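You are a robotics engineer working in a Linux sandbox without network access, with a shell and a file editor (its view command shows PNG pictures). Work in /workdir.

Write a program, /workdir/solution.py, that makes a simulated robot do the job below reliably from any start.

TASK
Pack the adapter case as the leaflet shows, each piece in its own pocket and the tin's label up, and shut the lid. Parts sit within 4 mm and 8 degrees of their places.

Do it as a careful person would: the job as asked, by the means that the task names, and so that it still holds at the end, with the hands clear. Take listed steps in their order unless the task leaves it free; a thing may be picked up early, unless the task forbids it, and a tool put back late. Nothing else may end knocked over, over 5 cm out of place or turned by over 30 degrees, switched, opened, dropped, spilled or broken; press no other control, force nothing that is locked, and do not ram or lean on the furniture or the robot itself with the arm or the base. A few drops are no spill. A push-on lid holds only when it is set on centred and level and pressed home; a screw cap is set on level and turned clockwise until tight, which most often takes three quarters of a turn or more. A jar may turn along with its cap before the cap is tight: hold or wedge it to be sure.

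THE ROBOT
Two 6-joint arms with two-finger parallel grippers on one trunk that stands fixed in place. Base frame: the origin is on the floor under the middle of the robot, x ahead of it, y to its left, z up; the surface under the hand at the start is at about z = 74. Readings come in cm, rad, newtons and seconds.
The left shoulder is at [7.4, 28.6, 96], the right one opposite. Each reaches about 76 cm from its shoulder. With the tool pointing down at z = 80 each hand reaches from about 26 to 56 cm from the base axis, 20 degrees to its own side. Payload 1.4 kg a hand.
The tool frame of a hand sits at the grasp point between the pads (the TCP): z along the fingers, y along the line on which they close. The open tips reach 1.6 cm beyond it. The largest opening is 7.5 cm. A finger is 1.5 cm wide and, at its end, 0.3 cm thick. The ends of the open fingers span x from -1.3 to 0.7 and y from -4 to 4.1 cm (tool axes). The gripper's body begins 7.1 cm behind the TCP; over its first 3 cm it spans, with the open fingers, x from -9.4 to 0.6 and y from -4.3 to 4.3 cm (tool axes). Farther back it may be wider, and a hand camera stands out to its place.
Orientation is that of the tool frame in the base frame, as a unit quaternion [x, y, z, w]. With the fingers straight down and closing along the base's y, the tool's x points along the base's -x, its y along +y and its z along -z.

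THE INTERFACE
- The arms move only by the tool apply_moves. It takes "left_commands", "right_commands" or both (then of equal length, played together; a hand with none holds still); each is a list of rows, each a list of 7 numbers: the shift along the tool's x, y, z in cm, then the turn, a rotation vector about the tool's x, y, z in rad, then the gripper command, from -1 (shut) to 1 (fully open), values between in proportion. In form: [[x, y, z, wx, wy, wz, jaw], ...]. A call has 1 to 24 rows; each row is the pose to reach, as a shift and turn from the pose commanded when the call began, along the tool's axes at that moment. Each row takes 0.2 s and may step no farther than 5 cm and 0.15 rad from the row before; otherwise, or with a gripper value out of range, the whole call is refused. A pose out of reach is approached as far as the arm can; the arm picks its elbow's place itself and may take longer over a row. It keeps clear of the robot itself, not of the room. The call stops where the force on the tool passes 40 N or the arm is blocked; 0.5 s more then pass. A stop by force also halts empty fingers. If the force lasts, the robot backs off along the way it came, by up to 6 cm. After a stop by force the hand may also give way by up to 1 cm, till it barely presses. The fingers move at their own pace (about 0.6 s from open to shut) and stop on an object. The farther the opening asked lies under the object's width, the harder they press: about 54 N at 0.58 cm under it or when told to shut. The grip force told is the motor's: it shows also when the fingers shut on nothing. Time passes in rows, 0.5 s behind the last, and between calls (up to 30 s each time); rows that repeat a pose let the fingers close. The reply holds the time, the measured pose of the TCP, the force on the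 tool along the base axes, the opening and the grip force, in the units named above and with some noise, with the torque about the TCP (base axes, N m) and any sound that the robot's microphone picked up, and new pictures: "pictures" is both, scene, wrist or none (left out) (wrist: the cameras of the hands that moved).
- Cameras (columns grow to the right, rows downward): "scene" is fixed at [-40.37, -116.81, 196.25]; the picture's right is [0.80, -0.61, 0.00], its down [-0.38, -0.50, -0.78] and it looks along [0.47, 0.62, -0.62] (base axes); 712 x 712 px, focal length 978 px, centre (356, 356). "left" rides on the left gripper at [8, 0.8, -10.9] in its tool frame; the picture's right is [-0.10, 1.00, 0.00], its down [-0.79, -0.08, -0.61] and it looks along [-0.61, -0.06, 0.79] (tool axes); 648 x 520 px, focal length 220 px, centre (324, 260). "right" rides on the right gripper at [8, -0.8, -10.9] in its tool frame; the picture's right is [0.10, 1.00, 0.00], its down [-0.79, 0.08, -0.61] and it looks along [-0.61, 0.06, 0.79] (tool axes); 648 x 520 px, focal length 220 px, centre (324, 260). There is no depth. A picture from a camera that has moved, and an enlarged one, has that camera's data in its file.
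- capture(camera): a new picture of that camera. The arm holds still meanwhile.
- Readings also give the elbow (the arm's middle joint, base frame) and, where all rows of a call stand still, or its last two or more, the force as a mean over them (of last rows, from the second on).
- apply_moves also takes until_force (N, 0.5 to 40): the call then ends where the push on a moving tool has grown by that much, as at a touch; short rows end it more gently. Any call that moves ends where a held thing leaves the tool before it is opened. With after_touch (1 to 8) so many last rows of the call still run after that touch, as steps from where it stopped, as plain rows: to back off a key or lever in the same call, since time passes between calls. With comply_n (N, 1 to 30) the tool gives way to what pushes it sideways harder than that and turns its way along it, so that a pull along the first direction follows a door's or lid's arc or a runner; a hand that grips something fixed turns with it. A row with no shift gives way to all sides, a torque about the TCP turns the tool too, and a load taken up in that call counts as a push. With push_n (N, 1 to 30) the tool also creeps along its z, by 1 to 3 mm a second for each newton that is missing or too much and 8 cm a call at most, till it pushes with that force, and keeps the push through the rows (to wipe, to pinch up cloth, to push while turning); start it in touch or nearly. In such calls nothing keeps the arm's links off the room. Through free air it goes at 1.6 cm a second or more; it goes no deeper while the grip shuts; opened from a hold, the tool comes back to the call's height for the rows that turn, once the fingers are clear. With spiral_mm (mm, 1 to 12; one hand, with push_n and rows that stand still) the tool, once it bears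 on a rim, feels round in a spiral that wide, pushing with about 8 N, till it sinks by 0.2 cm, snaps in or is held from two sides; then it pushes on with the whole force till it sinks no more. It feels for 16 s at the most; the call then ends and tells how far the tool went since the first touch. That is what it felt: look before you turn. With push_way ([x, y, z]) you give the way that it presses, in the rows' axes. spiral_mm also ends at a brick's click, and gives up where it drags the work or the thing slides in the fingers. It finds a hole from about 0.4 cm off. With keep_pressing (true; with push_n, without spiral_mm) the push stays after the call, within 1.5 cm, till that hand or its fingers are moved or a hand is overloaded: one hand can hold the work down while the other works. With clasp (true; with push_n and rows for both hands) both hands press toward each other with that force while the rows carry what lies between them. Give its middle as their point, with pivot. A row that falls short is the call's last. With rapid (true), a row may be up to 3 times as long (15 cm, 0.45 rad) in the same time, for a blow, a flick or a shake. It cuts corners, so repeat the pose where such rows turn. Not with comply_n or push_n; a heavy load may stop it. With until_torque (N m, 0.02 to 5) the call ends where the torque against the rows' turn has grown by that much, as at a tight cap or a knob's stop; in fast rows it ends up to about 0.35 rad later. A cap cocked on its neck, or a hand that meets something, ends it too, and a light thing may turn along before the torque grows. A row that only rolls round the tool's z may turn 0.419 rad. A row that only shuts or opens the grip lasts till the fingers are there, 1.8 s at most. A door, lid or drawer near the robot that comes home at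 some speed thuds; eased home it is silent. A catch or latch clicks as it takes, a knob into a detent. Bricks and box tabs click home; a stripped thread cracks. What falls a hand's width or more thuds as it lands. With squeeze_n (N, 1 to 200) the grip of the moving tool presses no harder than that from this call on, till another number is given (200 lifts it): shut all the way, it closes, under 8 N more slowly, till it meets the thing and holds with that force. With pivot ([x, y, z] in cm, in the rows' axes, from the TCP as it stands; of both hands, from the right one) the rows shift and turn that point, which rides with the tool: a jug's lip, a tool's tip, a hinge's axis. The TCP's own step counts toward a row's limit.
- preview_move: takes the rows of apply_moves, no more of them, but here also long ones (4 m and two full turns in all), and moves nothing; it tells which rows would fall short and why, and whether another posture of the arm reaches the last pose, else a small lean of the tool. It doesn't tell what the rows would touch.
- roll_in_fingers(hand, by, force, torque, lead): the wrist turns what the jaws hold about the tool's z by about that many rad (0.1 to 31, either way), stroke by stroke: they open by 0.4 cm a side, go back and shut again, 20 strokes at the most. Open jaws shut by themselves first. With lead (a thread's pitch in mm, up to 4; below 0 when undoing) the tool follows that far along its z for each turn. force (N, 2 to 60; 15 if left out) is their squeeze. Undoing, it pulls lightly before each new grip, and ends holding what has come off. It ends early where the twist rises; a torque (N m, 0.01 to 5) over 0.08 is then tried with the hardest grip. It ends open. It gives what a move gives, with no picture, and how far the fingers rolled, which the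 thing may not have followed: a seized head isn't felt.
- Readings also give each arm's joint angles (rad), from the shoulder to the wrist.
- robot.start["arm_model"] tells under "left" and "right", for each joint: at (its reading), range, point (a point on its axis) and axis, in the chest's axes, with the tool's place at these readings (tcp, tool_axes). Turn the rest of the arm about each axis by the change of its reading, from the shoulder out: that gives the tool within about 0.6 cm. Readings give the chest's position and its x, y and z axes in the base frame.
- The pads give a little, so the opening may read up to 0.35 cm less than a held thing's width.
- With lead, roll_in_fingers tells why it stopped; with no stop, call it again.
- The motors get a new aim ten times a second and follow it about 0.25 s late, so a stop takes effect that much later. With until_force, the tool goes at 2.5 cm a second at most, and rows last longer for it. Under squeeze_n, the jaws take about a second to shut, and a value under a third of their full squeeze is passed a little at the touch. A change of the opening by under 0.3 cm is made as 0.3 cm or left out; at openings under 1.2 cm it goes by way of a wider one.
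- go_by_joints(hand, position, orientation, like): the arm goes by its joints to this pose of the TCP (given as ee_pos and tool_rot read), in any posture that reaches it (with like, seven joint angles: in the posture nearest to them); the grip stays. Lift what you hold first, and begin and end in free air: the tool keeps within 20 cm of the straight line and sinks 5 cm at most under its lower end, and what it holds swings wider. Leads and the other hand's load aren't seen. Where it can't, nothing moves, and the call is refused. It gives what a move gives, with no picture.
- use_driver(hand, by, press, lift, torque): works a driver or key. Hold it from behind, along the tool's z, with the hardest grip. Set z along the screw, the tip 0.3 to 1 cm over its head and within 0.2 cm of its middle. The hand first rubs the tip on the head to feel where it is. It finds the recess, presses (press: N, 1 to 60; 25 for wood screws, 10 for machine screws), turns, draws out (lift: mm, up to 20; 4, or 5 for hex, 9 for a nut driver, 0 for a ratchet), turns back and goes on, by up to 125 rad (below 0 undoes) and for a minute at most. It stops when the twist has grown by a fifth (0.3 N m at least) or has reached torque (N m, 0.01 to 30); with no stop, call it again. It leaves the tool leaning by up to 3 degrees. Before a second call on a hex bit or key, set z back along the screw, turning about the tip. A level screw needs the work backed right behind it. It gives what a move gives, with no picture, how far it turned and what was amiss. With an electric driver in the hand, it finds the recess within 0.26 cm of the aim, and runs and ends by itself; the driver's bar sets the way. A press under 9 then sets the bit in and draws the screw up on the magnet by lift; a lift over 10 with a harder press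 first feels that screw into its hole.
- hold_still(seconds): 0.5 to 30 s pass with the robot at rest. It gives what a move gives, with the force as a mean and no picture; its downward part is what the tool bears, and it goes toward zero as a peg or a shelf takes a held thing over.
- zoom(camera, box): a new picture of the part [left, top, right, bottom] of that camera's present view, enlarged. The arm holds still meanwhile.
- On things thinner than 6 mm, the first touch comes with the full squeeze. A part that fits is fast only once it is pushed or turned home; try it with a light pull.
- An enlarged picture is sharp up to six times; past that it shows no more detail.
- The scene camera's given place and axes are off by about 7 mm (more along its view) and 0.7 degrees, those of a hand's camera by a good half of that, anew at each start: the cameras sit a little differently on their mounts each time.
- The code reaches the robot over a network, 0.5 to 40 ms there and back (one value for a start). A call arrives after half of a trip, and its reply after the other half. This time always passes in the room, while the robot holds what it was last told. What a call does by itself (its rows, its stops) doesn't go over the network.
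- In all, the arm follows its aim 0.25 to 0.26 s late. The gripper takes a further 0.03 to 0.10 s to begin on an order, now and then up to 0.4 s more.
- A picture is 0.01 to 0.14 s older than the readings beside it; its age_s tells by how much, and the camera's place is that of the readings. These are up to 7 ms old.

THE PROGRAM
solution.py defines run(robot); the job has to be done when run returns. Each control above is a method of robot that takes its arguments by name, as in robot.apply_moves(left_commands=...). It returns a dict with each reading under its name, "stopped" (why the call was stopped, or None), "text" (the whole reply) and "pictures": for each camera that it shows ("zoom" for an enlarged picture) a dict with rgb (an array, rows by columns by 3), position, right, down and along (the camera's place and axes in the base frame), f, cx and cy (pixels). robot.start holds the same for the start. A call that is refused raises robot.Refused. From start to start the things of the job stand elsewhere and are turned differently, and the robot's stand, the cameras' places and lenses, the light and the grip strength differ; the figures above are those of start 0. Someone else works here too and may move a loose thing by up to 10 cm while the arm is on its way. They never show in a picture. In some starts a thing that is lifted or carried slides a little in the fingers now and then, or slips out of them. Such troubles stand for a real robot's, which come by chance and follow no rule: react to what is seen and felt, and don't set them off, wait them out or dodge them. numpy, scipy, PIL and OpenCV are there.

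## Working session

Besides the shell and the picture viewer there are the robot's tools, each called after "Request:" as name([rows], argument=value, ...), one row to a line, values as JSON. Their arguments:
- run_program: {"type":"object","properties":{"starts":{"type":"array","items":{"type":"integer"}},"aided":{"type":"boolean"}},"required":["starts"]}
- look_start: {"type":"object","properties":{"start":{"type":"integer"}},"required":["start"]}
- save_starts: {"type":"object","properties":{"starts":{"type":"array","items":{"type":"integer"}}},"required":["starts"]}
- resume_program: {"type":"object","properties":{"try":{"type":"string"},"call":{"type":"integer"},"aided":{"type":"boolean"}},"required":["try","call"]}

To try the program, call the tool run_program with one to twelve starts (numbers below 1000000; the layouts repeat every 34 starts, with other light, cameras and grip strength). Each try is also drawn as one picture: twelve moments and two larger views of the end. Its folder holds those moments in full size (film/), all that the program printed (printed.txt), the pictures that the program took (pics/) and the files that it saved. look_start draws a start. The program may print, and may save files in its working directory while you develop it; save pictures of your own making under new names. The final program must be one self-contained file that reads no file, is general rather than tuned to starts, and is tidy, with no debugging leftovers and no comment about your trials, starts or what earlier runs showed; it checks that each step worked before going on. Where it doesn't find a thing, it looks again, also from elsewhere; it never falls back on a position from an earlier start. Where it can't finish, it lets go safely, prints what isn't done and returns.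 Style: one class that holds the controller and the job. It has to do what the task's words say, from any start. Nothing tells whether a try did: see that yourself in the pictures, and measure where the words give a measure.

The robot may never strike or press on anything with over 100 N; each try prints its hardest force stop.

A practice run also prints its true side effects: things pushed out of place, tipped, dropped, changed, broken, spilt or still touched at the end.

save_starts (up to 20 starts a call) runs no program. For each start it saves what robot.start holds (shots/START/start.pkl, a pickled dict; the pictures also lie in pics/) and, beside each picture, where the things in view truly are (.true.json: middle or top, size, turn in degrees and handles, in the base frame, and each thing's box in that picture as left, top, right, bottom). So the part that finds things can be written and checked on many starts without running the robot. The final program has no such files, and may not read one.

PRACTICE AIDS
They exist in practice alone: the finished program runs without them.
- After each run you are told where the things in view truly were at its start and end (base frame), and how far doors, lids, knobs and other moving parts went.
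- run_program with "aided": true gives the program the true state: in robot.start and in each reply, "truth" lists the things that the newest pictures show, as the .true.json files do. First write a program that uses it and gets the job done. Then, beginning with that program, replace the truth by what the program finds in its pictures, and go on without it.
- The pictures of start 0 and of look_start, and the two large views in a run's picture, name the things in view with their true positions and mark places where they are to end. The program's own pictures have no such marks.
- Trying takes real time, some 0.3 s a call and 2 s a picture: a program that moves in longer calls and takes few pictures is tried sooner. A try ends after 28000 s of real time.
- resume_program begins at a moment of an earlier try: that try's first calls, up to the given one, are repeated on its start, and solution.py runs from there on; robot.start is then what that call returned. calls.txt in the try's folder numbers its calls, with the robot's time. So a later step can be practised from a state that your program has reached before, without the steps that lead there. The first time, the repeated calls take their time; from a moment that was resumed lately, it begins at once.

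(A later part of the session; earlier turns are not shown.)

```bash
cd /workdir/dev; cat src/a_head.py src/b_init.py
```

```text
"""Pack the adapter case as its leaflet shows and shut the lid.

Lengths are in cm and poses are 4x4 matrices. The arms' readings are off by degrees, so the
errors of joints and camera mounts are learnt from views of the case, and each grasp and each
insertion is steered by what the hand's own camera sees.
"""
from contextlib import suppress
from copy import copy
from heapq import heappop, heappush
from itertools import chain, islice, product
from operator import attrgetter
from types import SimpleNamespace as Record

import cv2
import numpy as np
from numpy.linalg import inv, norm
from scipy.ndimage import map_coordinates
from scipy.optimize import least_squares
from scipy.spatial.transform import Rotation

TABLE = 74.0
JOINT_LOW = np.array([-2.52, -0.60, 0.50, -1.47, 0.10, -2.00])
JOINT_HIGH = np.array([2.95, 2.00, 2.98, 1.47, 3.04, 2.00])
MAX_OPENING = 7.5
FINGERTIP = 1.6
SQUEEZE = 30.0
TILTS = np.radians([0, 8, -8, 15, -15, 22, -22, 29, -29, 35, 40, 44, 48, 51, 54])
LYING_TILTS = np.radians([-40, -43, -46, -52, -60, -75, -90, -105, 57, 60, 64, 75, 90, 105, 120, 130])
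STANDING_TILTS = np.radians([-32, 53])
SPINS = np.radians(np.arange(0, 360, 7.5))
STAND_OFF = 3.2
HOVER = 0.55
WIDE_CIRCLES, NARROW_CIRCLES = 0.6, 0.3
LIKELY, SURE = 0.33, 0.45  # shares of a piece's outline that agree with a picture

# The case's frame: origin in the middle of its underside, y toward the hinge.
FOAM, RIM, CHAMFER = 2.3, 2.6, 0.18
CASE_BOX = ((-11.5, -7.5, 0.0), (11.5, 7.5, RIM - 0.2))
CASE_ROOM = ((-11.5, -7.5, -1.0), (11.5, 7.5, 12.0))
GYRATION = 8.0  # the radius at which the bench's friction acts on the case
INNER_WALLS = (11.06, 7.07)
HINGE = (0.0, 7.55, 2.6)
LID_BOX = ((-11.5, -15.2, 0.0), (11.5, 0.0, 3.7))
LID_HOLLOW = ((-10.6, -14.8, -9.0), (10.6, -0.6, 2.5))
BEHIND_LID = ((-14.0, 12.0, 0.0), (14.0, 25.0, 4.0))
LID_OPEN, LID_UPRIGHT = np.radians([105, 76])
POCKETS = np.array([  # x, y, radius, height of the floor
    (-6.8, 3.0, 3.05, 1.05), (-6.8, -3.7, 2.55, 1.05),
    (-1.2, 3.6, 1.04, 0.9), (1.9, 3.6, 1.19, 0.9), (5.3, 3.6, 1.34, 0.9), (8.9, 3.6, 1.49, 0.9),
    (-1.4, -3.6, 0.735, 0.9), (1.8, -3.6, 0.735, 0.9), (7.4, -3.4, 2.655, 1.05)])
DOT_ROW, DOT_RADIUS = 1.2, 0.465
LEAFLET_BOX = ((-21.0, 0.0, 0.0), (21.0, 5.0, 29.7))
LEAFLET_LEAN = np.radians(27)
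CELL = 0.4
BENCH = np.stack(np.meshgrid(np.arange(4, 108, CELL), np.arange(-62, 66, CELL), [TABLE], indexing='ij'), -1)[:, :, 0]
WORK_AREA = ((16, -51), (80, 57))
MAT_COLOUR = np.array([0.46, 0.65, 0.50])
SHELF_BOX = ((-9.0, -45.5, 80.0), (15.2, 45.5, 86.7))
UPPER_ARM_BOX = ((-6.5, -6.5, -8.0), (6.5, 6.5, 26.0))
DRAWS = np.random.default_rng(0).normal(size=(500, 6))


def mirrored(upper):
    return upper + [(radius, -z) for radius, z in upper[::-1]]


def tube(radius, bore, top, chamfer):
    return mirrored([(radius, top - 0.085), (radius - 0.08, top), (bore + chamfer, top), (bore, top - chamfer)])


def hub(radius, top):
    return [(radius, top - 0.11), (radius - 0.095, top), (radius - 0.6, top), (radius - 0.6, top - 0.5),
            (0.9, top - 0.5), (0.9, -top), (radius - 0.05, -top), (radius, 0.05 - top)]


ADAPTER = mirrored([(1.1, 0.35), (0.89, 0.5), (0.6, 0.5), (0.7, 0.7), (0.7, 1.96), (0.62, 2.1), (0.24, 2.1)])
TIN = [(2.6, 0.4), (2.6, 1.18), (2.5, 1.3), (2.3, 1.3), (0, 1.3), (0, -1.3), (2.48, -1.3), (2.55, -1.22), (2.55, 0.4)]
# In the leaflet's order: name, colour, pocket, radius and height above the middle where it is gripped,
# and the section (radius, height above the middle) that it is turned to.
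PIECES = (
    ('large ring', 'white', 0, 3.0, 0.72, tube(3.0, 2.3, 1.1, 0.1)),
    ('small ring', 'white', 1, 2.5, 0.72, tube(2.5, 1.8, 1.1, 0.1)),
    ('large hub', 'dark', 0, 2.25, 1.1, hub(2.235, 2.1)),
    ('small hub', 'dark', 1, 1.75, 1.0, hub(1.725, 1.9)),
    ('red sleeve', 'red', 2, 1.0, 0.6, tube(1.0, 0.7, 1.6, 0.05)),
    ('yellow sleeve', 'yellow', 3, 1.15, 0.6, tube(1.15, 0.85, 1.6, 0.05)),
    ('purple sleeve', 'purple', 4, 1.3, 0.6, tube(1.3, 1.0, 1.6, 0.05)),
    ('blue sleeve', 'blue', 5, 1.45, 0.6, tube(1.45, 1.15, 1.6, 0.05)),
    ('first adapter', 'brass', 6, 0.7, 1.7, ADAPTER),
    ('second adapter', 'brass', 7, 0.7, 1.7, ADAPTER),
    ('tin', 'orange', 8, 2.6, 0.6, TIN))
by_score = attrgetter('score')


def turn(axis, angle):
    """Rotation(s) about the x, y or z axis (0, 1, 2)."""
    angle = np.asarray(angle, float)
    pose = np.zeros(angle.shape + (4, 4)) + np.eye(4)
    i, j = (axis + 1) % 3, (axis + 2) % 3
    pose[..., i, i] = pose[..., j, j] = np.cos(angle)
    pose[..., j, i], pose[..., i, j] = np.sin(angle), -np.sin(angle)
    return pose


def shift(*offset):
    """Translation(s), given as x, y, z or as one array."""
    offset = np.asarray(offset[0] if len(offset) == 1 else offset, float)
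    pose = np.zeros(offset.shape[:-1] + (4, 4)) + np.eye(4)
    pose[..., :3, 3] = offset
    return pose


def to_pose(vector):
    """The pose(s) of a shift and a rotation vector."""
    pose = shift(vector[..., :3])
    pose[..., :3, :3] = Rotation.from_rotvec(vector[..., 3:]).as_matrix()
    return pose


def to_vector(pose):
    """The shift and the rotation vector of pose(s)."""
    return np.concatenate([pose[..., :3, 3], Rotation.from_matrix(pose[..., :3, :3]).as_rotvec()], -1)


def apply(pose, points):
    return np.asarray(points) @ np.swapaxes(pose[..., :3, :3], -1, -2) + pose[..., None, :3, 3]


def unit(vectors):
    return vectors / (norm(vectors, axis=-1, keepdims=True) + 1e-12)


def upward(heights):
    """Vectors of these lengths along the z axis."""
    return np.outer(heights, [0, 0, 1])


def circle(count):
    """Unit vectors evenly round the z axis."""
    angle = np.linspace(0, 2 * np.pi, count, endpoint=False)
    return np.c_[np.cos(angle), np.sin(angle), 0 * angle]


def corners(low, high):
    return np.array(np.meshgrid(*zip(low, high))).reshape(3, -1).T


def gap_beyond(excess):
    """Signed distance from a solid, given by how much points exceed each of its bounds."""
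    return norm(np.maximum(excess, 0), axis=-1) + np.minimum(excess.max(-1), 0)


def box_gap(points, pose, low, high):
    local = apply(inv(pose), points)
    return gap_beyond(np.maximum(low - local, local - high))


def piece_gap(points, pose, piece):
    x, y, z = np.moveaxis(apply(inv(pose), points), -1, 0)
    return gap_beyond(np.stack([np.hypot(x, y) - piece.girth, abs(z) - piece.half], -1))


def rims(piece, margin=0.0):
    """Points round both ends of the cylinder that encloses a piece."""
    return np.vstack([circle(14) * (piece.girth + margin) + [0, 0, end * (piece.half + margin)] for end in (-1, 1)])


def within_section(points, section):
    """Whether points lie in the solid that is turned to this section."""
    radius, z = norm(points[..., :2], axis=-1)[..., None], points[..., 2:]
    (r0, z0), (r1, z1) = section.T, np.roll(section, 1, 0).T
    return (((z0 > z) != (z1 > z)) & (radius < r0 + (r1 - r0) * (z - z0) / (z1 - z0 + 1e-12))).sum(-1) % 2 == 1


def arm_frames(side, q):
    """Frames of upper arm, forearm, wrist and tool; side is 1 for right and -1 for left."""
    upper = shift(6, -30 * side, 96) @ turn(2, side * q[..., 0]) @ shift(2, 0, 0) @ turn(1, q[..., 1])
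    fore = upper @ shift(0, 0, 26.4) @ turn(1, q[..., 2])
    wrist = fore @ shift(-6, 0, 24.5) @ turn(1, q[..., 3]) @ shift(0, 0, 7.4)
    hand = wrist @ turn(0, side * (q[..., 4] - np.pi / 2)) @ turn(2, side * q[..., 5])
    return upper, fore, wrist, hand @ shift(4.4, 0, 16.63)


def arm_angles(side, tool):
    """Joint angles for tool pose(s); out of reach, the elbow's comes out beyond its limit."""
    x, y, z = np.moveaxis((tool @ [-4.4, 0, -16.63, 1])[..., :3] - [6, -30 * side, 96], -1, 0)
    heading = np.arctan2(y, x)
    local = turn(2, -heading) @ tool
    pitch = np.arctan2(local[..., 0, 2], local[..., 2, 2]) % (2 * np.pi)
    out, up = np.hypot(x, y) - 2 - 7.4 * np.sin(pitch), z - 7.4 * np.cos(pitch)
    first, second = 26.4, np.hypot(6, 24.5)
    bend = np.arccos(np.clip((out**2 + up**2 - first**2 - second**2) / (2 * first * second), -1, 1))
    shoulder = np.arctan2(out, up) - np.arctan2(second * np.sin(bend), first + second * np.cos(bend))
    elbow = bend + np.arctan2(6, 24.5)
    return np.stack([side * heading, shoulder, elbow, pitch - shoulder - elbow,
                     np.pi / 2 - side * np.arcsin(np.clip(local[..., 1, 2], -1, 1)),
                     side * np.arctan2(local[..., 1, 0], local[..., 1, 1])], -1)


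def within_limits(q):
    return ((q > JOINT_LOW) & (q < JOINT_HIGH)).all(-1)


def pointing_down(yaw, tilt):
    """Tool orientation(s): fingers down, leaning toward the heading yaw by tilt."""
    return turn(2, yaw) @ turn(1, np.pi - np.asarray(tilt))


def hand_balls(side, opening):
    """Balls (x, y, z, radius) in the tool's frame that stand for fingers, body and camera."""
    balls = []
    for z, back, thick in ((1.4, -0.7, 0.34), (0.8, -1.2, 0.42), (0.1, -1.9, 0.55), (-0.7, -2.6, 0.7),
                           (-1.7, -3.6, 1.0), (-3.0, -5.4, 1.6), (-4.9, -9.4, 2.4)):
        count = int((0.65 - back) / max(thick, 0.7)) + 1
        for x in np.linspace(0.65 - thick / 2, back + thick / 2, count):
            balls += [(x, sign * (opening + thick) / 2, z, thick / 2) for sign in (-1, 1)]
    balls += [(x, y, -7, 1.2) for x in np.linspace(-8.4, -0.4, 5) for y in (-3.3, -1.1, 1.1, 3.3)]
    balls += [(-4.4, 0, z, 3.1) for z in (-10, -13, -16, -19)]
    balls += [(x, -0.5 * side, -11, 0.7) for x in (0, 1.5, 3, 4.5, 6)]
    return np.array(balls + [(-8, 0, -9, 1.7), (8, -0.8 * side, -10.9, 1.8)])


def ramp(value, low, high):
    """0 at low and 1 at high, linear between."""
    return np.clip((value - low) / (high - low), 0, 1)


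def colour_maps(rgb):
    """For each colour of the job, how well each pixel fits it (0 to 1); and some plain contrasts."""
    hue, saturation, value = cv2.split(cv2.cvtColor(rgb, cv2.COLOR_RGB2HSV))
    red, green, blue = cv2.split(rgb)

    def tone(middle, width, strong):
        off = abs((hue - middle + 180) % 360 - 180)
        return ramp(off, width + 8, width) * ramp(saturation, strong - 0.1, strong) * ramp(value, 0.08, 0.16)

    return {'green': tone(133, 32, 0.18) * ramp(value, 0.17, 0.25), 'red': tone(0, 12, 0.5),
            'orange': tone(25, 9, 0.45), 'yellow': tone(50, 12, 0.5), 'purple': tone(283, 24, 0.3),
            'blue': tone(208, 16, 0.5), 'brass': tone(45, 24, 0.22) * ramp(saturation, 0.8, 0.68),
            'dark': ramp(value, 0.42, 0.3) * ramp(value * saturation, 0.13, 0.08),
            'white': ramp(value, 0.4, 0.5) * ramp(green / (red + 0.01), 1.2, 1.08) * ramp(saturation, 0.3, 0.2),
            'yellowness': np.minimum(red, green) - blue, 'blueness': blue - red, 'brightness': value}


def edge_field(rgb):
    """The direction of the edge at each pixel, as a complex number of twice its angle and of size up to 1."""
    planes = cv2.split(np.sqrt(rgb + 0.02))
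    slope = sum((cv2.Sobel(plane, -1, 1, 0) + 1j * cv2.Sobel(plane, -1, 0, 1))**2 for plane in planes)
    return -slope / (abs(slope) + 0.012)


def sample(image, pixels):
    return map_coordinates(image, [pixels[..., 1], pixels[..., 0]], order=1, prefilter=False)


def edge(contrast, points, outward, tangent=None):
    """Points of an outline, across which the map called contrast falls outward (None: any change counts)."""
    outward = np.broadcast_to(outward, points.shape)
    tangent = np.cross([0, 0, 1], outward) if tangent is None else np.broadcast_to(tangent, points.shape)
    return Record(contrast=contrast, points=points, outward=outward, tangent=tangent)


def joined(edges):
    return [np.vstack([getattr(part, key) for part in edges]) for key in ('points', 'outward', 'tangent')]


def slide(plan, pattern, reach, yaws):
    """Where on a plan of the bench a pattern, a function of its own x and y, fits best: score and pose."""
    half = int(reach / CELL)
    grid = BENCH[:2 * half + 1, :2 * half + 1] - BENCH[half, half]
    best = Record(score=-np.inf)
    for yaw in yaws:
        weights = pattern(apply(turn(2, -yaw), grid)[..., :2]).astype(np.float32)
        scores = cv2.matchTemplate(plan, weights, cv2.TM_CCORR) / weights.clip(0).sum()
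        i, j = np.unravel_index(scores.argmax(), scores.shape)
        if scores[i, j] > best.score:
            best = Record(score=scores[i, j], pose=shift(BENCH[i + half, j + half]) @ turn(2, yaw))
    return best


def frame_along(axis, toward):
    """Rotation(s) with z along axis and x as near as can be to toward."""
    y = unit(np.cross(axis, toward))
    return np.stack([np.cross(y, axis), y, np.broadcast_to(axis, y.shape)], -1)


class Packer:
    """Controls the two arms and does the job."""

    def __init__(self, robot):
        self.robot = robot
        self.arms = []
        for index, (name, side) in enumerate((('left', -1), ('right', 1))):
            tool = self.read_tool(robot.start, name)
            q = arm_angles(side, tool)
            self.arms.append(Record(
                name=name, side=side, aim=tool, q=q, home=q, home_point=tool[:3, 3],
                opening=robot.start[name + '_opening'], jaw=1.0, held=None, gain=1.0, case_views=0, tried=[],
                mount=inv(tool) @ self.read_camera(robot.start['pictures'][name]),
                errors=slice(4 + 15 * index, 19 + 15 * index)))
        # The estimate: the case's x, y, z and yaw; then for each arm the errors of its joints,
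        # of the tool's place in the starting posture, and of the camera's mount.
        self.estimate = np.r_[45, 0, TABLE, 0, np.zeros(30)]
        arm_spread = [0.015] * 3 + [0.04] * 3 + [0.4] * 3 + [0.35] * 3 + [0.007] * 3
        self.covariance = np.diag(np.r_[30, 30, 0.1, 3, arm_spread, arm_spread] ** 2)
        self.case_known = False
        self.lid_angle = LID_OPEN
        self.clicked = False
        self.leaflet = None
        self.pieces = []
        for name, colour, pocket, radius, waist, section in PIECES:
            girth, half = np.max(section, 0)
            self.pieces.append(Record(
                name=name, colour=colour, pocket=pocket, radius=radius, waist=waist, section=np.array(section),
                girth=girth, half=half, flank=min(girth, radius + 0.25), safe_lean=0.5 * np.arctan2(radius, half),
                pose=None, seat=None, last_seen=None))

    # ---- What is known of the robot and the bench ----

    @staticmethod
    def read_tool(reply, name):
        pose = shift(reply[name + '_ee_pos'])
        pose[:3, :3] = Rotation.from_quat(reply[name + '_tool_rot']).as_matrix()
        return pose

    @staticmethod
    def read_camera(picture):
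        pose = shift(picture['position'])
        axes = np.c_[picture['right'], picture['down'], picture['along']]
        pose[:3, :3] = Rotation.from_matrix(axes).as_matrix()
        return pose

    def errors(self, arm, estimate=None):
        """How far the arm's joints, its base and its camera's mount are off."""
        joints, point, mount = np.split((self.estimate if estimate is None else estimate)[arm.errors], [6, 9])
        return joints, arm.home_point + point - arm_frames(arm.side, arm.home + joints)[-1][:3, 3], mount

    def frames(self, arm, q, estimate=None):
        """The true frames of the arm's links when its joints read q."""
        joints, base, _ = self.errors(arm, estimate)
        return [shift(base) @ frame for frame in arm_frames(arm.side, q + joints)]

    def solve(self, arm, tool):
        """The joint readings at which the tool truly has the given pose(s)."""
        joints, base, _ = self.errors(arm)
        return arm_angles(arm.side, shift(-base) @ tool) - joints

    def tool(self, arm):
        return self.frames(arm, arm.q)[-1]

    def mount(self, arm, estimate=None):
        """The camera's pose in the tool's frame."""
        return arm.mount @ to_pose(self.errors(arm, estimate)[2])

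    def camera(self, view, estimate=None):
        return self.frames(view.arm, view.q, estimate)[-1] @ self.mount(view.arm, estimate)

    def case(self, estimate=None):
        estimate = self.estimate if estimate is None else estimate
        return shift(estimate[:3]) @ turn(2, estimate[3])

    def lid(self, angle=None):
        return self.case() @ shift(HINGE) @ turn(0, -(self.lid_angle if angle is None else angle))

    def place_of(self, piece):
        """The pose of a piece that lies on the bench or in the case, else None."""
        return piece.pose if piece.seat is None else self.case() @ piece.seat

    def in_case(self, pose):
        return box_gap(pose[None, :3, 3], self.case(), *CASE_ROOM)[0] < 0

    def supposing(self, **state):
        """A twin for planning, in which some of what is known is replaced."""
        twin = copy(self)
        vars(twin).update(state)
        return twin

    def learn(self, misfit):
        """Blend a measurement, given as its misfit in standard deviations, into the estimate."""
        root = np.linalg.cholesky(self.covariance)
        result = least_squares(lambda step: np.r_[misfit(self.estimate + root @ step), step],
                               np.zeros(len(root)), method='lm')
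        return (self.estimate + root @ result.x, root @ inv(result.jac.T @ result.jac) @ root.T,
                2 * result.cost)
```

```bash
cd /workdir/dev; cat src/c_move.py src/d_see.py
```

```text
    # ---- Keeping clear ----

    def balls(self, arm, q, opening, load=None):
        """Centres and radii of balls that cover the arm at joint angles q, and a load in its hand."""
        upper, fore, wrist, tool = self.frames(arm, q)
        hand = hand_balls(arm.side, opening)
        if load:
            hand = np.vstack([hand, np.pad(apply(load.pose, rims(load.piece)), ((0, 0), (0, 1)))])
        parts = ((tool, hand), (upper, np.array([(0, 0, z, 4.0) for z in (12, 19, 26)])),
                 (fore, np.array([(-6, 0, z, 3.3) for z in (6, 10, 14, 18, 21)])),
                 (wrist, np.array([(0, 0, -7.4, 4), (0, 0, -4, 3.7), (-3.5, 0, 0, 3.3), (-6, 0, 0, 3.3)])))
        return (np.concatenate([apply(frame, part[:, :3]) for frame, part in parts], -2),
                np.concatenate([part[:, 3] for _, part in parts]))

    def clearance(self, arm, q, opening, skip=None, load=None, lid=True, alone=False, surfaces=True):
        """For each row of joint angles, the room to spare between the arm and all known things.

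        Left out on request: the piece skip, the lid, the other arm (alone), and how close the very
        tips of the fingers come to bench and case, short of touching them (surfaces).
        """
        points, radii = self.balls(arm, q, opening, load)
        gap = points[..., 2] - TABLE
        if self.case_known:
            gap = np.minimum(gap, box_gap(points, self.case(), *CASE_BOX))
        if not surfaces:
            gap += 2 * (gap > radii + 0.05) * (radii < 0.3)
        gap = np.minimum(gap, box_gap(points, np.eye(4), *SHELF_BOX) - 1.8)
        hand, upper_arm = radii < 3.2, self.frames(arm, q)[0]
        gap[..., hand] = np.minimum(gap[..., hand], box_gap(points[..., hand, :], upper_arm, *UPPER_ARM_BOX))
        if self.leaflet is not None:
            gap = np.minimum(gap, box_gap(points, self.leaflet, *LEAFLET_BOX) - 1)
        if self.case_known and lid:
            gap = np.minimum(gap, self.lid_gap(points, self.lid()))
        low = points[..., 2] - radii < TABLE + 8
        near, nearest = points[low], gap[low]
        for piece in self.pieces:
            pose = self.place_of(piece)
            if piece is not skip and pose is not None:
                doubt = 0.3 if piece.seat is None else 0
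                nearest = np.minimum(nearest, piece_gap(near, pose, piece) - doubt)
        gap[low] = nearest
        room = (gap - radii - np.where(radii < 0.4, 0.1, 0.5)).min(-1)
        if alone:
            return room
        other = self.other(arm)
        centres, sizes = self.balls(other, other.q, other.opening)
        large, mine = sizes > 1.5, radii > 1.1
        apart = norm(points[..., mine, None, :] - centres[large], axis=-1) - sizes[large] - radii[mine, None]
        return np.minimum(room, apart.min((-1, -2)) - 3)

    @staticmethod
    def lid_gap(points, lid):
        return np.minimum(box_gap(points, lid, *LID_BOX),
                          box_gap(points, lid, (-7.8, -15.6, -1.3), (7.8, -15.0, 1.2)))

    def other(self, arm):
        return self.arms[arm is self.arms[0]]

    def route(self, arm, goal):
        """The shortest free path found to the joint angles goal, as a list of joint angles, or None."""
        ends = np.array([arm.q, goal])
        tools = self.frames(arm, ends)[-1]
        opening = arm.opening if arm.held else (arm.jaw + 1) / 2 * MAX_OPENING
        room = self.clearance(arm, ends, opening, load=arm.held)

        def spare(q, growth):
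            """The room beyond what is wanted, which grows with the distance from the ends."""
            wanted = (room - 0.25 + growth * self.stretch(arm, q[:, None], ends)).min(1).clip(max=1.5)
            return self.clearance(arm, q, opening, load=arm.held) - wanted

        lifted = [shift(0, 0, up) @ tools @ shift(0, 0, -back) for up in (2, 4, 7, 11, 16, 21) for back in (0, 5, 11)]
        high = [(heading, shoulder, 1.55 - shoulder, 1.35, np.pi / 2, ends[:, 5].mean())
                for heading in np.linspace(*ends[:, 0], 5) for shoulder in (0.1, 0.6)]
        for count, growth in ((0, 0.15), (60, 0.15), (250, 0.04)):
            scattered = ends[:, None] + DRAWS[:count] * np.geomspace(0.03, 0.4, count)[:, None] * [0.7, 1, 1, 1, 1, 1]
            nodes = np.vstack([self.solve(arm, np.vstack(lifted)), high, *scattered])
            nodes = np.vstack([ends, nodes[within_limits(nodes) & (spare(nodes, growth) > 0)]])
            lengths = self.stretch(arm, nodes[:, None], nodes)
            queue, waiting = [(0, 0, [0, 0])], set(range(len(nodes)))
            while queue:
                _, cost, path = heappop(queue)
                last, node = path[-2:]
                if node not in waiting:
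                    continue
                leg = np.linspace(nodes[last], nodes[node], int(lengths[last, node] / 1.5) + 3)
                if spare(leg[1::5], growth).min() < 0 or spare(leg, growth).min() < 0:
                    continue
                if node == 1:
                    return nodes[path[1:]]
                waiting.remove(node)
                for other in waiting:
                    total = cost + lengths[node, other] + 2
                    heappush(queue, (total + 1.5 * lengths[other, 1], total, path + [other]))
        return None

    @staticmethod
    def stretch(arm, q, other_q):
        """About how far (cm) parts of the hand move between two sets of joint angles."""
        apart = arm_frames(arm.side, q)[-1] - arm_frames(arm.side, other_q)[-1]
        return norm(apart[..., :3, 3], axis=-1) + 14 * norm(q - other_q, axis=-1)

    # ---- Moving ----

    def send(self, arm, poses, **options):
        """Command these poses as the rows of one call. False if the arm was stopped, fell short or leant."""
        rows = [[*map(float, row), arm.jaw] for row in to_vector(inv(arm.aim) @ np.array(poses))]
        reply = self.robot.apply_moves(**{arm.name + '_commands': rows}, **options)
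        arm.q = arm_angles(arm.side, self.read_tool(reply, arm.name))
        arm.opening = reply[arm.name + '_opening']
        self.clicked |= 'click' in reply['text']
        lost = arm.held and arm.opening < 2 * arm.held.piece.radius - 0.7
        if lost:
            arm.held.piece.last_seen, arm.held = self.tool(arm)[:3, 3], None
        arm.aim = poses[-1]
        cut_short = reply['stopped'] or 'out of reach' in reply['text'] or 'leant on' in reply['text']
        if cut_short or 'push_n' in options:
            self.aim_anew(arm, reply)
        return not (cut_short or lost)

    def aim_anew(self, arm, reply):
        """Where a call has left the commanded pose in doubt, command the measured one outright."""
        arm.aim = self.read_tool(reply, arm.name)
        position, orientation, joints = (reply[arm.name + key] for key in ('_ee_pos', '_tool_rot', '_joint angles'))
        with suppress(self.robot.Refused):
            self.robot.go_by_joints(hand=arm.name, position=position, orientation=orientation, like=joints)

    def follow(self, arm, path, step=4.0):
        """Pass through the joint angles of path, easing in and out, at most step cm a row."""
        aim = arm_angles(arm.side, arm.aim)
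        path = path[1:] + np.clip(aim - path[0], -0.035, 0.035)
        path = np.vstack([aim, path.clip(JOINT_LOW - 0.05, JOINT_HIGH + 0.05)])
        q = np.vstack([np.linspace(a, b, 40) for a, b in zip(path, path[1:])])
        tools = arm_frames(arm.side, q)[-1]
        moves = to_vector(inv(tools[:-1]) @ tools[1:])
        cost = np.maximum(norm(moves[:, :3], axis=1) / step, norm(moves[:, 3:], axis=1) / 0.12)
        along = np.r_[0, np.cumsum(cost + 1e-9)]
        calls = int(along[-1] / 15) + 1
        time = np.linspace(0, 1, int(1.5 * along[-1] / calls) + 2)[1:]
        for call in range(calls):
            at = (call + time**2 * (3 - 2 * time)) * along[-1] / calls
            rows = np.array([np.interp(at, along, joint) for joint in q.T]).T
            if not self.send(arm, arm_frames(arm.side, rows)[-1]):
                return False
        return True

    def glide(self, arm, pose, step=1.0):
        """A short, straight move of the tool."""
        return self.follow(arm, [arm.q, self.solve(arm, pose)], step)

    def steer(self, arm, pose, tolerance):
        """A glide with corrections for the joints' friction, till the tool is within tolerance sideways."""
        for _ in range(5):
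            if not self.glide(arm, pose):
                return False
            if norm((pose - self.tool(arm))[:3, 3] * [1, 1, 0.3]) < tolerance:
                break
        return True

    def wiggle(self, arm, radius, move=(0, 0, 0), sink=0.0):
        """Shift the hand, then sink it, all in dwindling circles: they loosen the joints' friction."""
        time = np.linspace(0, 1, 25)[1:, None]
        circles = np.resize(circle(7), (24, 3)) * radius * np.minimum(8 * time, (1 - time) * 8 / 7)
        way = ramp(time, 0, 0.2) * move + ramp(time, 0.15, 0.65) * [0, 0, -sink]
        return self.send(arm, shift(way + circles) @ arm.aim)

    def rise(self, arm, height=STAND_OFF):
        return self.glide(arm, shift(0, 0, height) @ self.tool(arm))

    def travel(self, arm, pose):
        """Take the tool to pose by a free path. False if there is none or the move was stopped."""
        path = self.route(arm, self.solve(arm, pose))
        return path is not None and self.follow(arm, path)

    def set_opening(self, arm, opening, **options):
        arm.jaw = float(np.clip(2 * opening / MAX_OPENING - 1, -1, 1))
        return self.send(arm, [arm.aim], **options)

    def park(self, arm):
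        """Fold the arm out to its own side, clear of the bench and of the other arm."""
        pose = shift(26, -44 * arm.side, 100) @ pointing_down(-0.6 * arm.side, 0)
        return norm(self.tool(arm)[:3, 3] - pose[:3, 3]) < 4 or self.travel(arm, pose)

    def engage(self, arm, pose):
        """Take the tool to pose, with the other arm out of the way."""
        return self.park(self.other(arm)) and self.travel(arm, pose)

    # ---- Pictures ----

    def shoot(self, arm, boxes):
        """A view made of enlarged parts of the hand camera's picture that lie side by side."""
        pictures = [self.robot.zoom(camera=arm.name, box=[int(edge) for edge in box])['pictures']['zoom']
                    for box in boxes]
        first = pictures[0]
        arm.q = arm_angles(arm.side, self.read_camera(first) @ inv(arm.mount))
        return self.develop(arm, [picture['rgb'] for picture in pictures], first['f'],
                            np.array([first['cx'], first['cy']]) - 0.5)

    @staticmethod
    def develop(arm, tiles, f, centre):
        """A view of these tiles, with exposure and colour cast evened out by the green mat."""
        tiles = [cv2.GaussianBlur(tile.astype(np.float32) / 255, (0, 0), 0.8) for tile in tiles]
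        for left, right in zip(tiles, tiles[1:]):
            right *= np.median((left[:, -1] + 0.01) / (right[:, 0] + 0.01))
        rgb = np.hstack(tiles)
        few = rgb[::4, ::4].reshape(-1, 3)
        mat = few[(few[:, 1] > 1.15 * few[:, 0]) & (few[:, 1] > 1.08 * few[:, 2]) & (few[:, 1] > 0.3)]
        if len(mat) > 0.1 * len(few):
            arm.gain = (MAT_COLOUR / np.median(mat, 0)).astype(np.float32)
        return Record(arm=arm, q=arm.q, opening=arm.opening, f=f, centre=centre, shape=rgb.shape[:2],
                      rgb=rgb, maps=colour_maps(rgb * arm.gain), field=edge_field(rgb))

    def look_wide(self, arm):
        """A view of the upper half of the picture; the gripper fills the lower one."""
        height, width = self.robot.start['pictures'][arm.name]['rgb'].shape[:2]
        return self.shoot(arm, [(left, 0, left + width // 2, height // 2) for left in (0, width // 2)])

    def look_at(self, arm, point, reach):
        """A view that takes in everything within reach of a point."""
        lens = self.robot.start['pictures'][arm.name]
        size = np.array(lens['rgb'].shape[1::-1])
        x, y, z = apply(inv(self.tool(arm) @ self.mount(arm)), [point])[0]
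        z = max(z, 1.0)
        box = size * np.clip(2 * reach * lens['f'] / z / size[1], 1 / 6, 1 / 1.5)
        corner = np.clip(np.array([x, y]) / z * lens['f'] + (lens['cx'], lens['cy']) - box / 2, 0, size - box)
        return self.shoot(arm, [np.r_[corner, corner + box]])

    @staticmethod
    def project(view, pose, points):
        """Pixels of points given in a frame whose pose in the camera's frame is pose."""
        seen = apply(pose, points)
        return seen[..., :2] / np.maximum(seen[..., 2:], 0.5) * view.f + view.centre

    def silhouette(self, view, pose, points):
        """A mask of what the convex solid round these points covers; its part behind the camera is cut off."""
        seen = apply(pose, points)
        ahead, behind = seen[seen[:, 2] > 1, None], seen[seen[:, 2] <= 1]
        cut = ahead + (behind - ahead) * (1 - ahead[..., 2:]) / (behind - ahead)[..., 2:]
        pixels = self.project(view, np.eye(4), np.concatenate([ahead, cut], 1).reshape(-1, 3))
        mask = np.zeros(view.shape, np.uint8)
        if len(pixels):
            cv2.fillConvexPoly(mask, cv2.convexHull(pixels.astype(np.int32)), 1)
        return mask > 0

    def open_sight(self, view, lid=True, leaflet=True, pieces=()):
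        """A mask of the picture: 1 where neither gripper, lid, leaflet nor one of these pieces is in the way."""
        arm = view.arm
        from_tool, from_base = inv(self.mount(arm)), inv(self.camera(view))
        finger = np.array([(x, view.opening / 2 + y, z) for z, back, thick in ((1.7, -0.7, 0.4), (-5, -9.4, 2.6))
                           for x in (0.7, back) for y in (-0.05, thick)])
        solids = [(from_tool, finger), (from_tool, finger * [1, -1, 1]),
                  (from_tool, corners((-9.4, -4.6, -9), (0.8, 4.6, -5)))]
        if lid and self.case_known:
            solids.append((from_base @ self.lid(), corners((-11.7, -15.7, -0.3), (11.7, 0, 3.9))))
        if leaflet and self.leaflet is not None:
            solids.append((from_base @ self.leaflet, corners((-21, 0, 1), (21, 0.5, 29.7))))
        for piece in pieces:
            if arm.held and arm.held.piece is piece:
                solids.append((from_tool @ arm.held.pose, rims(piece, 0.15)))
            elif self.place_of(piece) is not None:
                solids.append((from_base @ self.place_of(piece), rims(piece, 0.15)))
        mask = np.zeros(view.shape, np.float32)
        mask[2:-2, 2:-2] = 1
        for pose, points in solids:
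            mask[self.silhouette(view, pose, points)] = 0
        return mask

    def agreement(self, view, poses, edges, sight, blur):
        """For each pose in the camera's frame, how much of the edges runs within blur (cm) of the picture's."""
        points, _, tangent = joined(edges)
        pixels = self.project(view, poses, points)
        along = unit(self.project(view, poses, points + 0.01 * tangent) - pixels) @ [1, 1j]
        size = blur * view.f / norm(poses[0, :3, 3])
        field = [cv2.GaussianBlur(part, (0, 0), size) * sight for part in (view.field.real, view.field.imag)]
        match = sample(field[0], pixels) * (along**2).real + sample(field[1], pixels) * (along**2).imag
        return match.sum(-1) / (sample(sight, pixels).sum(-1) + 0.15 * len(points))

    def hunt(self, view, guess, outline, spread, sight):
        """The pose within about spread of guess at which an outline agrees best with the picture, with a score."""
        middle, root = np.zeros(6), np.eye(6)
        for blur in (0.14, 0.1, 0.07, 0.05, 0.035, 0.02):
            steps = np.vstack([middle, middle + DRAWS @ root.T])
            poses = guess @ to_pose(steps * spread)
            scores = self.agreement(view, poses, outline(inv(poses[0])[:3, 3]), sight, blur)
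            best = np.argsort(0.002 * (steps**2).sum(1) - scores)[:24]
            middle, root = steps[best[:8]].mean(0), np.linalg.cholesky(np.cov(steps[best].T) + 1e-4 * np.eye(6))
        return Record(pose=poses[best[0]], score=scores[best[0]])

    def fit_outline(self, view, guess, outline, widths, spread, sight):
        """Refine guess, a thing's pose in the camera's frame, till its outline lies on the picture's edges.

        outline(eye) lists the edges that show from there, widths are how far (cm) they are sought in
        each round, and spread is how far the guess may be off along and about each axis.
        """
        step, across = np.zeros(6), np.linspace(-1, 1, 25)
        for width in widths:
            pose = guess @ to_pose(step * spread)
            edges = outline(inv(pose)[:3, 3])
            points, outward, tangent = joined(edges)
            pixels = self.project(view, pose, points)
            normal = unit(self.project(view, pose, points + 0.01 * tangent) - pixels)[:, ::-1] * [1, -1]
            normal *= np.sign(((self.project(view, pose, points + 0.01 * outward) - pixels) * normal).sum(1))[:, None]
            reach = np.maximum(width * view.f / np.maximum(apply(pose, points)[:, 2], 1), 2.5)[:, None]
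            probes = pixels[:, None] + (reach * across)[..., None] * normal[:, None]
            half = (np.maximum(reach / 12, 1) * normal)[:, None]
            cuts = np.cumsum([len(part.points) for part in edges])[:-1]
            fall = np.vstack([self.fall(view, part.contrast, inner, outer) for part, inner, outer
                              in zip(edges, np.split(probes - half, cuts), np.split(probes + half, cuts))])
            rows, best = np.arange(len(points)), (fall * (1 - 0.4 * across**2)).argmax(1).clip(1, 23)
            before, peak, after = (fall[rows, best + k] for k in (-1, 0, 1))
            offset = across[best] + np.clip((before - after) / (before - 2 * peak + after - 1e-9) / 2, -1, 1) / 12
            shown = sample(sight, probes[:, [8, 12, 16]]).min(1) > 0.9
            found = shown & (peak > 0.03) & (abs(offset) < 0.9)
            goal = (pixels + reach * offset[:, None] * normal)[found]

            def miss(step):
                off = self.project(view, guess @ to_pose(step * spread), points[found]) - goal
                return 5 * (off * normal[found]).sum(1) / reach[found, 0]

            def misfit(step):
                off = miss(step)
                return np.r_[0.5 * np.sign(off) * np.sqrt(np.log1p(off**2)), step]

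            result = least_squares(misfit, step, method='lm', xtol=1e-4, ftol=1e-4)
            step = result.x
        matched = (abs(miss(step)) < 1.8).sum()
        return Record(pose=guess @ to_pose(step * spread), matched=matched, share=matched / max(shown.sum(), 1),
                      covariance=inv(result.jac.T @ result.jac) * np.outer(spread, spread))

    @staticmethod
    def fall(view, contrast, inner, outer):
        if contrast is None:
            return norm([sample(plane, inner) - sample(plane, outer) for plane in cv2.split(view.rgb)], axis=0)
        return sample(view.maps[contrast], inner) - sample(view.maps[contrast], outer)
```

```bash
cd /workdir/dev; cat src/f_pieces.py src/g_survey.py; cat sum.sh; cat l7.py; cat ed.py; cat build.sh
```

```text
    # ---- Finding the leaflet and the pieces ----

    def find_leaflet(self, scene, views):
        """The leaflet's board, known by the line where its white foot meets the green mat.

        The scene camera's picture fills in what the hands' views don't show.
        """
        def pattern(local):
            along, behind = abs(local[..., 0]), local[..., 1]
            weights = np.where((along < 21) & (behind > 0), 1.0, -1.0) * (abs(behind) < 2) * (along < 24)
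            return np.dstack([weights, -weights])

        stand = Record(q=None, opening=None, gain=1.0)
        overview = self.develop(stand, [scene['rgb']], scene['f'], (scene['cx'], scene['cy']))
        pixels = self.project(overview, inv(self.read_camera(scene)), BENCH)
        plans = np.dstack([sample(overview.maps[name], pixels) for name in ('white', 'green')]) * np.float32(0.6)
        plans += sum(self.flatten(view, ('white', 'green'), 0, True) for view in views)
        plans[BENCH[..., 0] < 42] = 0
        spot = slide(plans / (plans.sum(-1, keepdims=True) + 0.3), pattern, 24, np.radians(np.arange(-135, -44, 1.5)))
        if spot.score > 0.25:
            self.leaflet = spot.pose @ turn(0, -LEAFLET_LEAN)

    @staticmethod
    def probes(piece):
        """Points that show a piece's colour and points just beyond it, seen from +x +z."""
        top, ring = np.array([0, 0, piece.half]), circle(12)
        if piece.colour == 'white':
            beside = np.vstack([ring * (piece.radius + 0.45), ring * (piece.radius - 1.15)])
            return ring * (piece.radius - 0.35) + top, beside + top
        if piece.colour == 'orange':
            return ring * (piece.radius - 0.7) + top, ring * (piece.radius + 0.3) + top
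        front, around = ring[[-2, -1, 0, 1, 2]] * (piece.radius - 0.15), ring * (piece.radius + 0.5)
        inside = [front + level * top for level in (-0.8, 0, 0.8)] + [ring[3:10] * (piece.radius - 0.2) + top]
        return np.vstack(inside), np.vstack([around[np.r_[-3:4]] - top, around[3:10] + top])

    def likeness(self, view, sight, piece, middles, axis):
        """How well the view shows the piece at each of these middles, and how much it could tell there."""
        camera = self.camera(view)
        from_base, colour = inv(camera), view.maps[piece.colour]
        inside, outside = self.probes(piece)
        toward = camera[:3, 3] - middles
        pixels = self.project(view, from_base, middles + [0, 0, axis[2] * piece.half])
        weight = sample(sight, pixels) * (view.f / 14 / norm(toward, axis=1)).clip(0, 1.5) ** 2
        size = max(int(2.2 * piece.radius * view.f / norm(toward, axis=1).min()), 3)
        near = (weight > 0) & (sample(cv2.blur(colour, (size, size)), pixels) > 0.03)
        ends = np.where((toward[near] @ axis)[:, None] < 0, -axis, axis)
        turned = np.swapaxes(frame_along(ends, toward[near]), 1, 2)

        def share(image, points):
            where = self.project(view, from_base, middles[near, None] + points @ turned)
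            shown = sample(sight, where)
            return (sample(image, where) * shown).sum(1) / (shown.sum(1) + 0.5), shown.mean(1)

        score = np.zeros(len(middles))
        own, shown = share(colour, inside)
        score[near] = own * (0.75 + 0.25 * share(view.maps['green'], outside)[0]) - share(colour, outside)[0]
        weight[near] *= shown**2
        return score, weight

    @staticmethod
    def postures(piece):
        """The ways a piece can rest on a level surface, standing first. A lying one has its y axis level."""
        lying = shift(0, 0, piece.flank) @ turn(2, np.radians(np.arange(0, 180, 22.5))) @ turn(1, np.pi / 2)
        return [shift(0, 0, piece.half)] + list(lying) * int(piece.half > 0.7 * piece.radius)

    def vacant(self, piece, middles):
        """For each of these middles, whether the other pieces leave room for the piece there."""
        free = np.ones(len(middles), bool)
        for other in self.pieces:
            if other is not piece and other is not self.ring_round(piece) and self.place_of(other) is not None:
                apart = norm(middles[:, :2] - self.place_of(other)[:2, 3], axis=1)
                free &= apart > other.radius + max(piece.radius - 0.7, 0.6)
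        return free

    def spot_piece(self, views, piece, posture, around=None, reach=0.0, on_foam=False):
        """The place that looks most like the piece resting there in this posture, with a score."""
        cell = 0.3 if around is None else min(0.3, reach / 15)
        low, high = WORK_AREA if around is None else (around[:2] - reach, around[:2] + reach)
        axes = *map(np.arange, low, high, (cell, cell)), [TABLE + on_foam * FOAM + posture[2, 3]]
        grid = np.stack(np.meshgrid(*axes, indexing='ij'), -1)[:, :, 0]
        middles = grid.reshape(-1, 3)
        beside = box_gap(middles, self.case(), *CASE_ROOM)
        free = (beside < 0 if on_foam else beside > piece.radius - 0.7) & self.vacant(piece, middles)
        sharp, wide, total = np.zeros((3,) + grid.shape[:2])
        for view in views:
            score, weight = (part.reshape(total.shape) for part in
                             self.likeness(view, self.open_sight(view), piece, middles, posture[:3, 2]))
            sharp += weight * score
            wide += weight * cv2.dilate(score, np.ones((3, 3)))
            total += weight
        scores = np.where(free.reshape(total.shape), (wide + 0.2 * sharp) / (1.2 * total + 0.15), -1)
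        at = np.unravel_index(scores.argmax(), scores.shape)
        return Record(score=scores[at], pose=shift(grid[at] - posture[:3, 3]) @ posture)

    @staticmethod
    def piece_outline(piece, eye, sunk=0.0):
        """The rims and flanks of a piece that show from eye, but for its sunk foot and an adapter's hexagon."""
        parts, out = [], circle(40)
        for (radius, z), (next_radius, next_z) in zip(piece.section, np.roll(piece.section, -1, 0)):
            if 0 < radius < piece.radius + 0.25:
                every = 1 if radius > 0.5 else 3
                parts.append(edge(None, out[::every] * radius + [0, 0, z], out[::every]))
                if radius == next_radius and abs(next_z - z) > 0.7 and norm(eye[:2]) > radius:
                    for side in (-1, 1):
                        angle = np.arctan2(eye[1], eye[0]) + side * np.arccos(radius / norm(eye[:2]))
                        normal = turn(2, angle)[:3, 0]
                        line = upward(np.arange(min(z, next_z) + 0.1, max(z, next_z), 0.2))
                        parts.append(edge(None, line + normal * (radius + 0.002), normal, [0, 0, 1]))
        points, outward, tangent = joined(parts)
        rays = points[:, None] + unit(eye - points)[:, None] * np.r_[0.03, 0.08, 0.15:6:0.2][:, None]
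        shown = ~within_section(rays, piece.section).any(1) & (points[:, 2] + piece.half > sunk - 0.2)
        return [edge(None, points[shown], outward[shown], tangent[shown])]

    def fit_piece(self, view, piece, guess, spread, sunk=0.0):
        """A piece's exact pose in the camera's frame, within about spread of guess, with a score."""
        def outline(eye):
            return self.piece_outline(piece, eye, sunk)

        sight = self.open_sight(view, lid=False, leaflet=False)
        found = self.hunt(view, guess, outline, np.array(spread), sight)
        found.pose = self.fit_outline(view, found.pose, outline, (0.05, 0.035), np.array(spread), sight).pose
        return found

    def sight_piece(self, arm, piece, pose):
        """Look closely for a loose piece at or near pose, also in other postures: its pose, with a score."""
        view, on_foam = self.look_at(arm, pose[:3, 3], piece.radius + 3), self.in_case(pose)
        camera = self.camera(view)

        def fit(guess):
            lean = 0.1 if on_foam else 0.008 if guess[2, 2] > 0.999 else 0.05
            leeway = (lean, lean) if guess[2, 2] > 0.5 else (0.15, max(lean, 0.03))
            return self.fit_piece(view, piece, inv(camera) @ guess, (0.35, 0.35, 0.3 + 0.3 * on_foam, *leeway, 1e-4))

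        fits, postures = [fit(pose)], self.postures(piece)
        for group in (postures[:1], postures[1:]):
            spots = [self.spot_piece([view], piece, posture, pose[:3, 3], 2.5, on_foam) for posture in group]
            fits += [fit(spot.pose) for spot in spots if spot.score > 0.15]
            best = max(fits, key=by_score)
            if best.score > SURE:
                break
        return Record(score=best.score, pose=camera @ best.pose, view=view)

    def sight_held(self, view, sunk=0.0):
        """Note how the piece sits in the hand; it may have slid or swung between the fingers."""
        held, mount = view.arm.held, self.mount(view.arm)
        best = Record(score=0, pose=None)
        for slid, swung, least in ((0.15, 0.02, 0.27), (0.45, 0.12, 0.36), (0.8, 0.4, 0.38))[:2 if sunk > 0 else 3]:
            fit = self.fit_piece(view, held.piece, inv(mount) @ held.pose, (slid, 0.05, slid, 0.004, swung, 1e-4), sunk)
            if fit.score > max(best.score + 0.1, least):
                best = fit
            if best.score > SURE:
                break
        if best.pose is not None:
            held.pose = mount @ best.pose
        return best.pose is not None
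    # ---- Looking round ----

    def in_sight(self, cameras, points):
        """How well each camera pose shows each point: 0 outside a wide view or behind the lid."""
        x, y, z = np.moveaxis(apply(inv(cameras), points), -1, 0)
        shown = (abs(x) < 1.3 * z) & (y > -1.08 * z) & (y < -0.12 * z)
        lid, (low, high) = inv(self.lid()), np.array(LID_BOX) + [[-1], [1]]
        start, end = apply(lid, cameras[..., None, :3, 3]), apply(lid, points)
        bounds = np.sort([(bound - start) / (end - start + 1e-9) for bound in (low, high)], 0)
        behind = np.maximum(bounds[0].max(-1), 0) < np.minimum(bounds[1].min(-1), 0.95)
        return (shown & ~behind) * ramp(np.sqrt(x * x + y * y + z * z), 70, 30)

    def look_toward(self, arms, points, earlier=()):
        """Take a wide view from the pose that shows the points best, unlike the earlier views.

        Low and steep poses, which see behind the lid, count for less and need the leaflet's place known.
        """
        grid = np.meshgrid(np.arange(24, 78, 5), np.arange(-48, 54, 6), (88, 96),
                           np.radians(np.arange(-150, 151, 30)), np.radians(np.arange(-15, 61, 15)))
        x, y, z, yaw, tilt = (axis.ravel() for axis in grid)
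        poses, plain = shift(np.c_[x, y, z]) @ pointing_down(yaw, tilt), (z > 90) & (tilt < 0.6)
        points = points[::len(points) // 150 + 1]
        options = []
        for arm in arms:
            q = self.solve(arm, poses)
            ok = within_limits(q) & (plain & (x < 52) | (self.leaflet is not None))
            q, merit = q[ok], self.in_sight(poses[ok] @ self.mount(arm), points).mean(-1) * (0.7 + 0.3 * plain[ok])
            for view in earlier:
                if view.arm is arm:
                    merit *= 0.3 + 0.7 * ramp(norm(q - view.q, axis=1), 0, 1.3)
            best = np.argsort(-merit)[:150]
            best = best[(merit[best] > 0.01) & (self.clearance(arm, q[best], arm.opening, alone=True) > 2)]
            options += [Record(score=merit[i], arm=arm, pose=poses[ok][i]) for i in best[:10]]
        for option in sorted(options, key=by_score, reverse=True):
            if self.engage(option.arm, option.pose):
                return self.look_wide(option.arm)
        return None

    def look_over_case(self, arms, earlier=()):
        return self.look_toward(arms, apply(self.case(), np.c_[POCKETS[:, :2], [FOAM] * len(POCKETS)]), earlier)

    def find_case_again(self, arm):
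        """Look at the case from above, and if need be from elsewhere, in case it was moved."""
        views = []
        for arms in ([arm], [arm], self.arms, self.arms):
            view = self.look_over_case(arms, views)
            if view:
                if self.sight_case(view) is not None:
                    return True
                views.append(view)
        return False

    def survey(self):
        """Look over the bench with both hands, calibrate them on the case and find everything."""
        views = []
        for arm in self.arms:
            self.park(arm)
        scene = self.robot.capture(camera='scene')['pictures']['scene']
        for arm in self.arms:
            for x, y, yaw, tilt in ((34, 36, 10, 0), (46, 26, -10, 30), (47, 7, -30, 22), (33, 6, -10, 0)):
                pose = shift(x, -y * arm.side, 99) @ pointing_down(np.radians(-yaw * arm.side), np.radians(tilt))
                if self.engage(arm, pose):
                    views.append(self.look_wide(arm))
            self.sight_fingertips([view for view in views if view.arm is arm])
        useful = [view for view in sorted(views, key=lambda view: -self.spot_case(view).score)
                  if self.sight_case(view) is not None]
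        if not self.case_known:
            return False
        self.find_leaflet(scene, views)
        for arm in self.arms[::-1]:
            for _ in range(4):
                view = arm.case_views < 3 and self.look_over_case([arm], useful)
                if view:
                    self.sight_case(view)
                    useful.append(view)
                    views.append(view)
        self.find_leaflet(scene, views)

        def spot(piece):
            return self.spot_piece(views, piece, self.postures(piece)[0])

        for piece in sorted(self.pieces, key=lambda piece: -spot(piece).score):
            found = spot(piece)
            if found.score > 0.45:
                piece.pose = found.pose
            elif found.score > 0.3:
                piece.last_seen = found.pose[:3, 3]
        for piece in self.pieces:
            if piece.pose is None:
                self.search(piece)
        return True

    def search(self, piece):
        """Look for a piece where it was last seen, then behind the lid, then all over the bench.

        Short of a sure sighting, the best one counts.
        """
        points = BENCH[::5, ::5].reshape(-1, 3) + [0, 0, 2]
        points = points[((points[:, :2] > WORK_AREA[0]) & (points[:, :2] < WORK_AREA[1])).all(1)]
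        nearby = [] if piece.last_seen is None else points[norm((points - piece.last_seen)[:, :2], axis=1) < 13]
        behind = points[box_gap(points, self.case(), *BEHIND_LID) < 0]
        views, best = [], Record(score=(LIKELY + SURE) / 2, pose=None)
        for hidden, tries in ((nearby, 4), (behind, 4), (points, 9)):
            for _ in range(tries):
                view = best.score < SURE and len(hidden) and self.look_toward(self.arms, hidden, views)
                if not view:
                    break
                self.sight_case(view)
                best = max(best, self.pick_out(view, piece), key=by_score)
                views.append(view)
                hidden = hidden[self.in_sight(self.camera(view), hidden) < 0.5]
        piece.pose = best.pose
        return best.pose is not None

    def pick_out(self, view, piece):
        """Take a closer look at the places of a wide view that are most like the piece: the best sighting."""
        by_case = piece.last_seen is not None and box_gap(piece.last_seen[None], self.case(), *CASE_ROOM)[0] < 7
        spots = [self.spot_piece([view], piece, posture, on_foam=on_foam)
                 for posture in self.postures(piece) for on_foam in {False, by_case}]
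        best = Record(score=0, pose=None)
        for _ in range(3):
            spot = max(spots, key=by_score)
            if spot.score < 0.2 or best.score > SURE:
                break
            seen = self.sight_piece(view.arm, piece, spot.pose)
            middle, axis = seen.pose[None, :3, 3], seen.pose[:3, 2]
            colour, _ = self.likeness(seen.view, self.open_sight(seen.view, lid=False), piece, middle, axis)
            if colour[0] > 0.2 and self.vacant(piece, middle)[0]:
                best = max(best, seen, key=by_score)
            for other in spots:
                other.score *= norm((other.pose - spot.pose)[:3, 3]) > 2
        return best
#!/bin/bash
for d in /workdir/runs/$1*; do r=$(basename $d); echo "== $r"; grep -v "fit_piece\|  view\|held \[\|servo\|sight_case\|   seat\|grasp .* True\|release .* True\|pick .* True\|place .* True\|plan_pick .*tilt\|let_go\|slow route\|sight_piece\|stops so far[^']*'\]$" $d/trace.txt | awk '!/TRUTH moved/ {print; next} {n=split($0,a,/[][]/); split(a[2],p," "); split(a[4],q," "); if (((p[1]-q[1])^2+(p[2]-q[2])^2>1.5 || $NF>5 && $NF!="None") && $0 !~ /lid/) print}' | sed 's/^ *//; s/array//g; s/np.float64//g; s/  */ /g' | cut -c1-105 | uniq | head -${2:-30}; done
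from lg import *
bad=[];t=time.time();D=pickle.load(open('lids2.pkl','rb'))
for run,s,k,kind,now,d in D[::3]:
    P,v,p=restore(s,d)
    if kind=='pre': P.sight_case(v)
    t=time.time();P.sight_lid(v);t=time.time()-t
    if abs(np.degrees(P.lid_angle)-now)>3: bad.append((run,k,kind,now,np.degrees(P.lid_angle).round()))
print(bad,t)
def sub(f,a,b,n=1):
    s=open('src/'+f).read();assert s.count(a)>=1,(f,a);open('src/'+f,'w').write(s.replace(a,b) if n==0 else s.replace(a,b,n))
def between(f,a,b,new):
    s=open('src/'+f).read();i=s.index(a);j=s.index(b,i) if b else len(s);open('src/'+f,'w').write(s[:i]+new+s[j:])
#!/bin/bash
# build.sh [hook ...]: with hooks the dev logger runs
cd /workdir/dev
if [ -n "$1" ]; then cat src/[a-y]_*.py "$@" src/z_tail.py | sed 's/Packer(robot).run()/Packer(robot).dev_run()/' > ../solution.py
else cat src/[a-y]_*.py src/z_tail.py > ../solution.py; fi
cp ../solution.py sol.py
python -c "import sol" && wc -l ../solution.py
```

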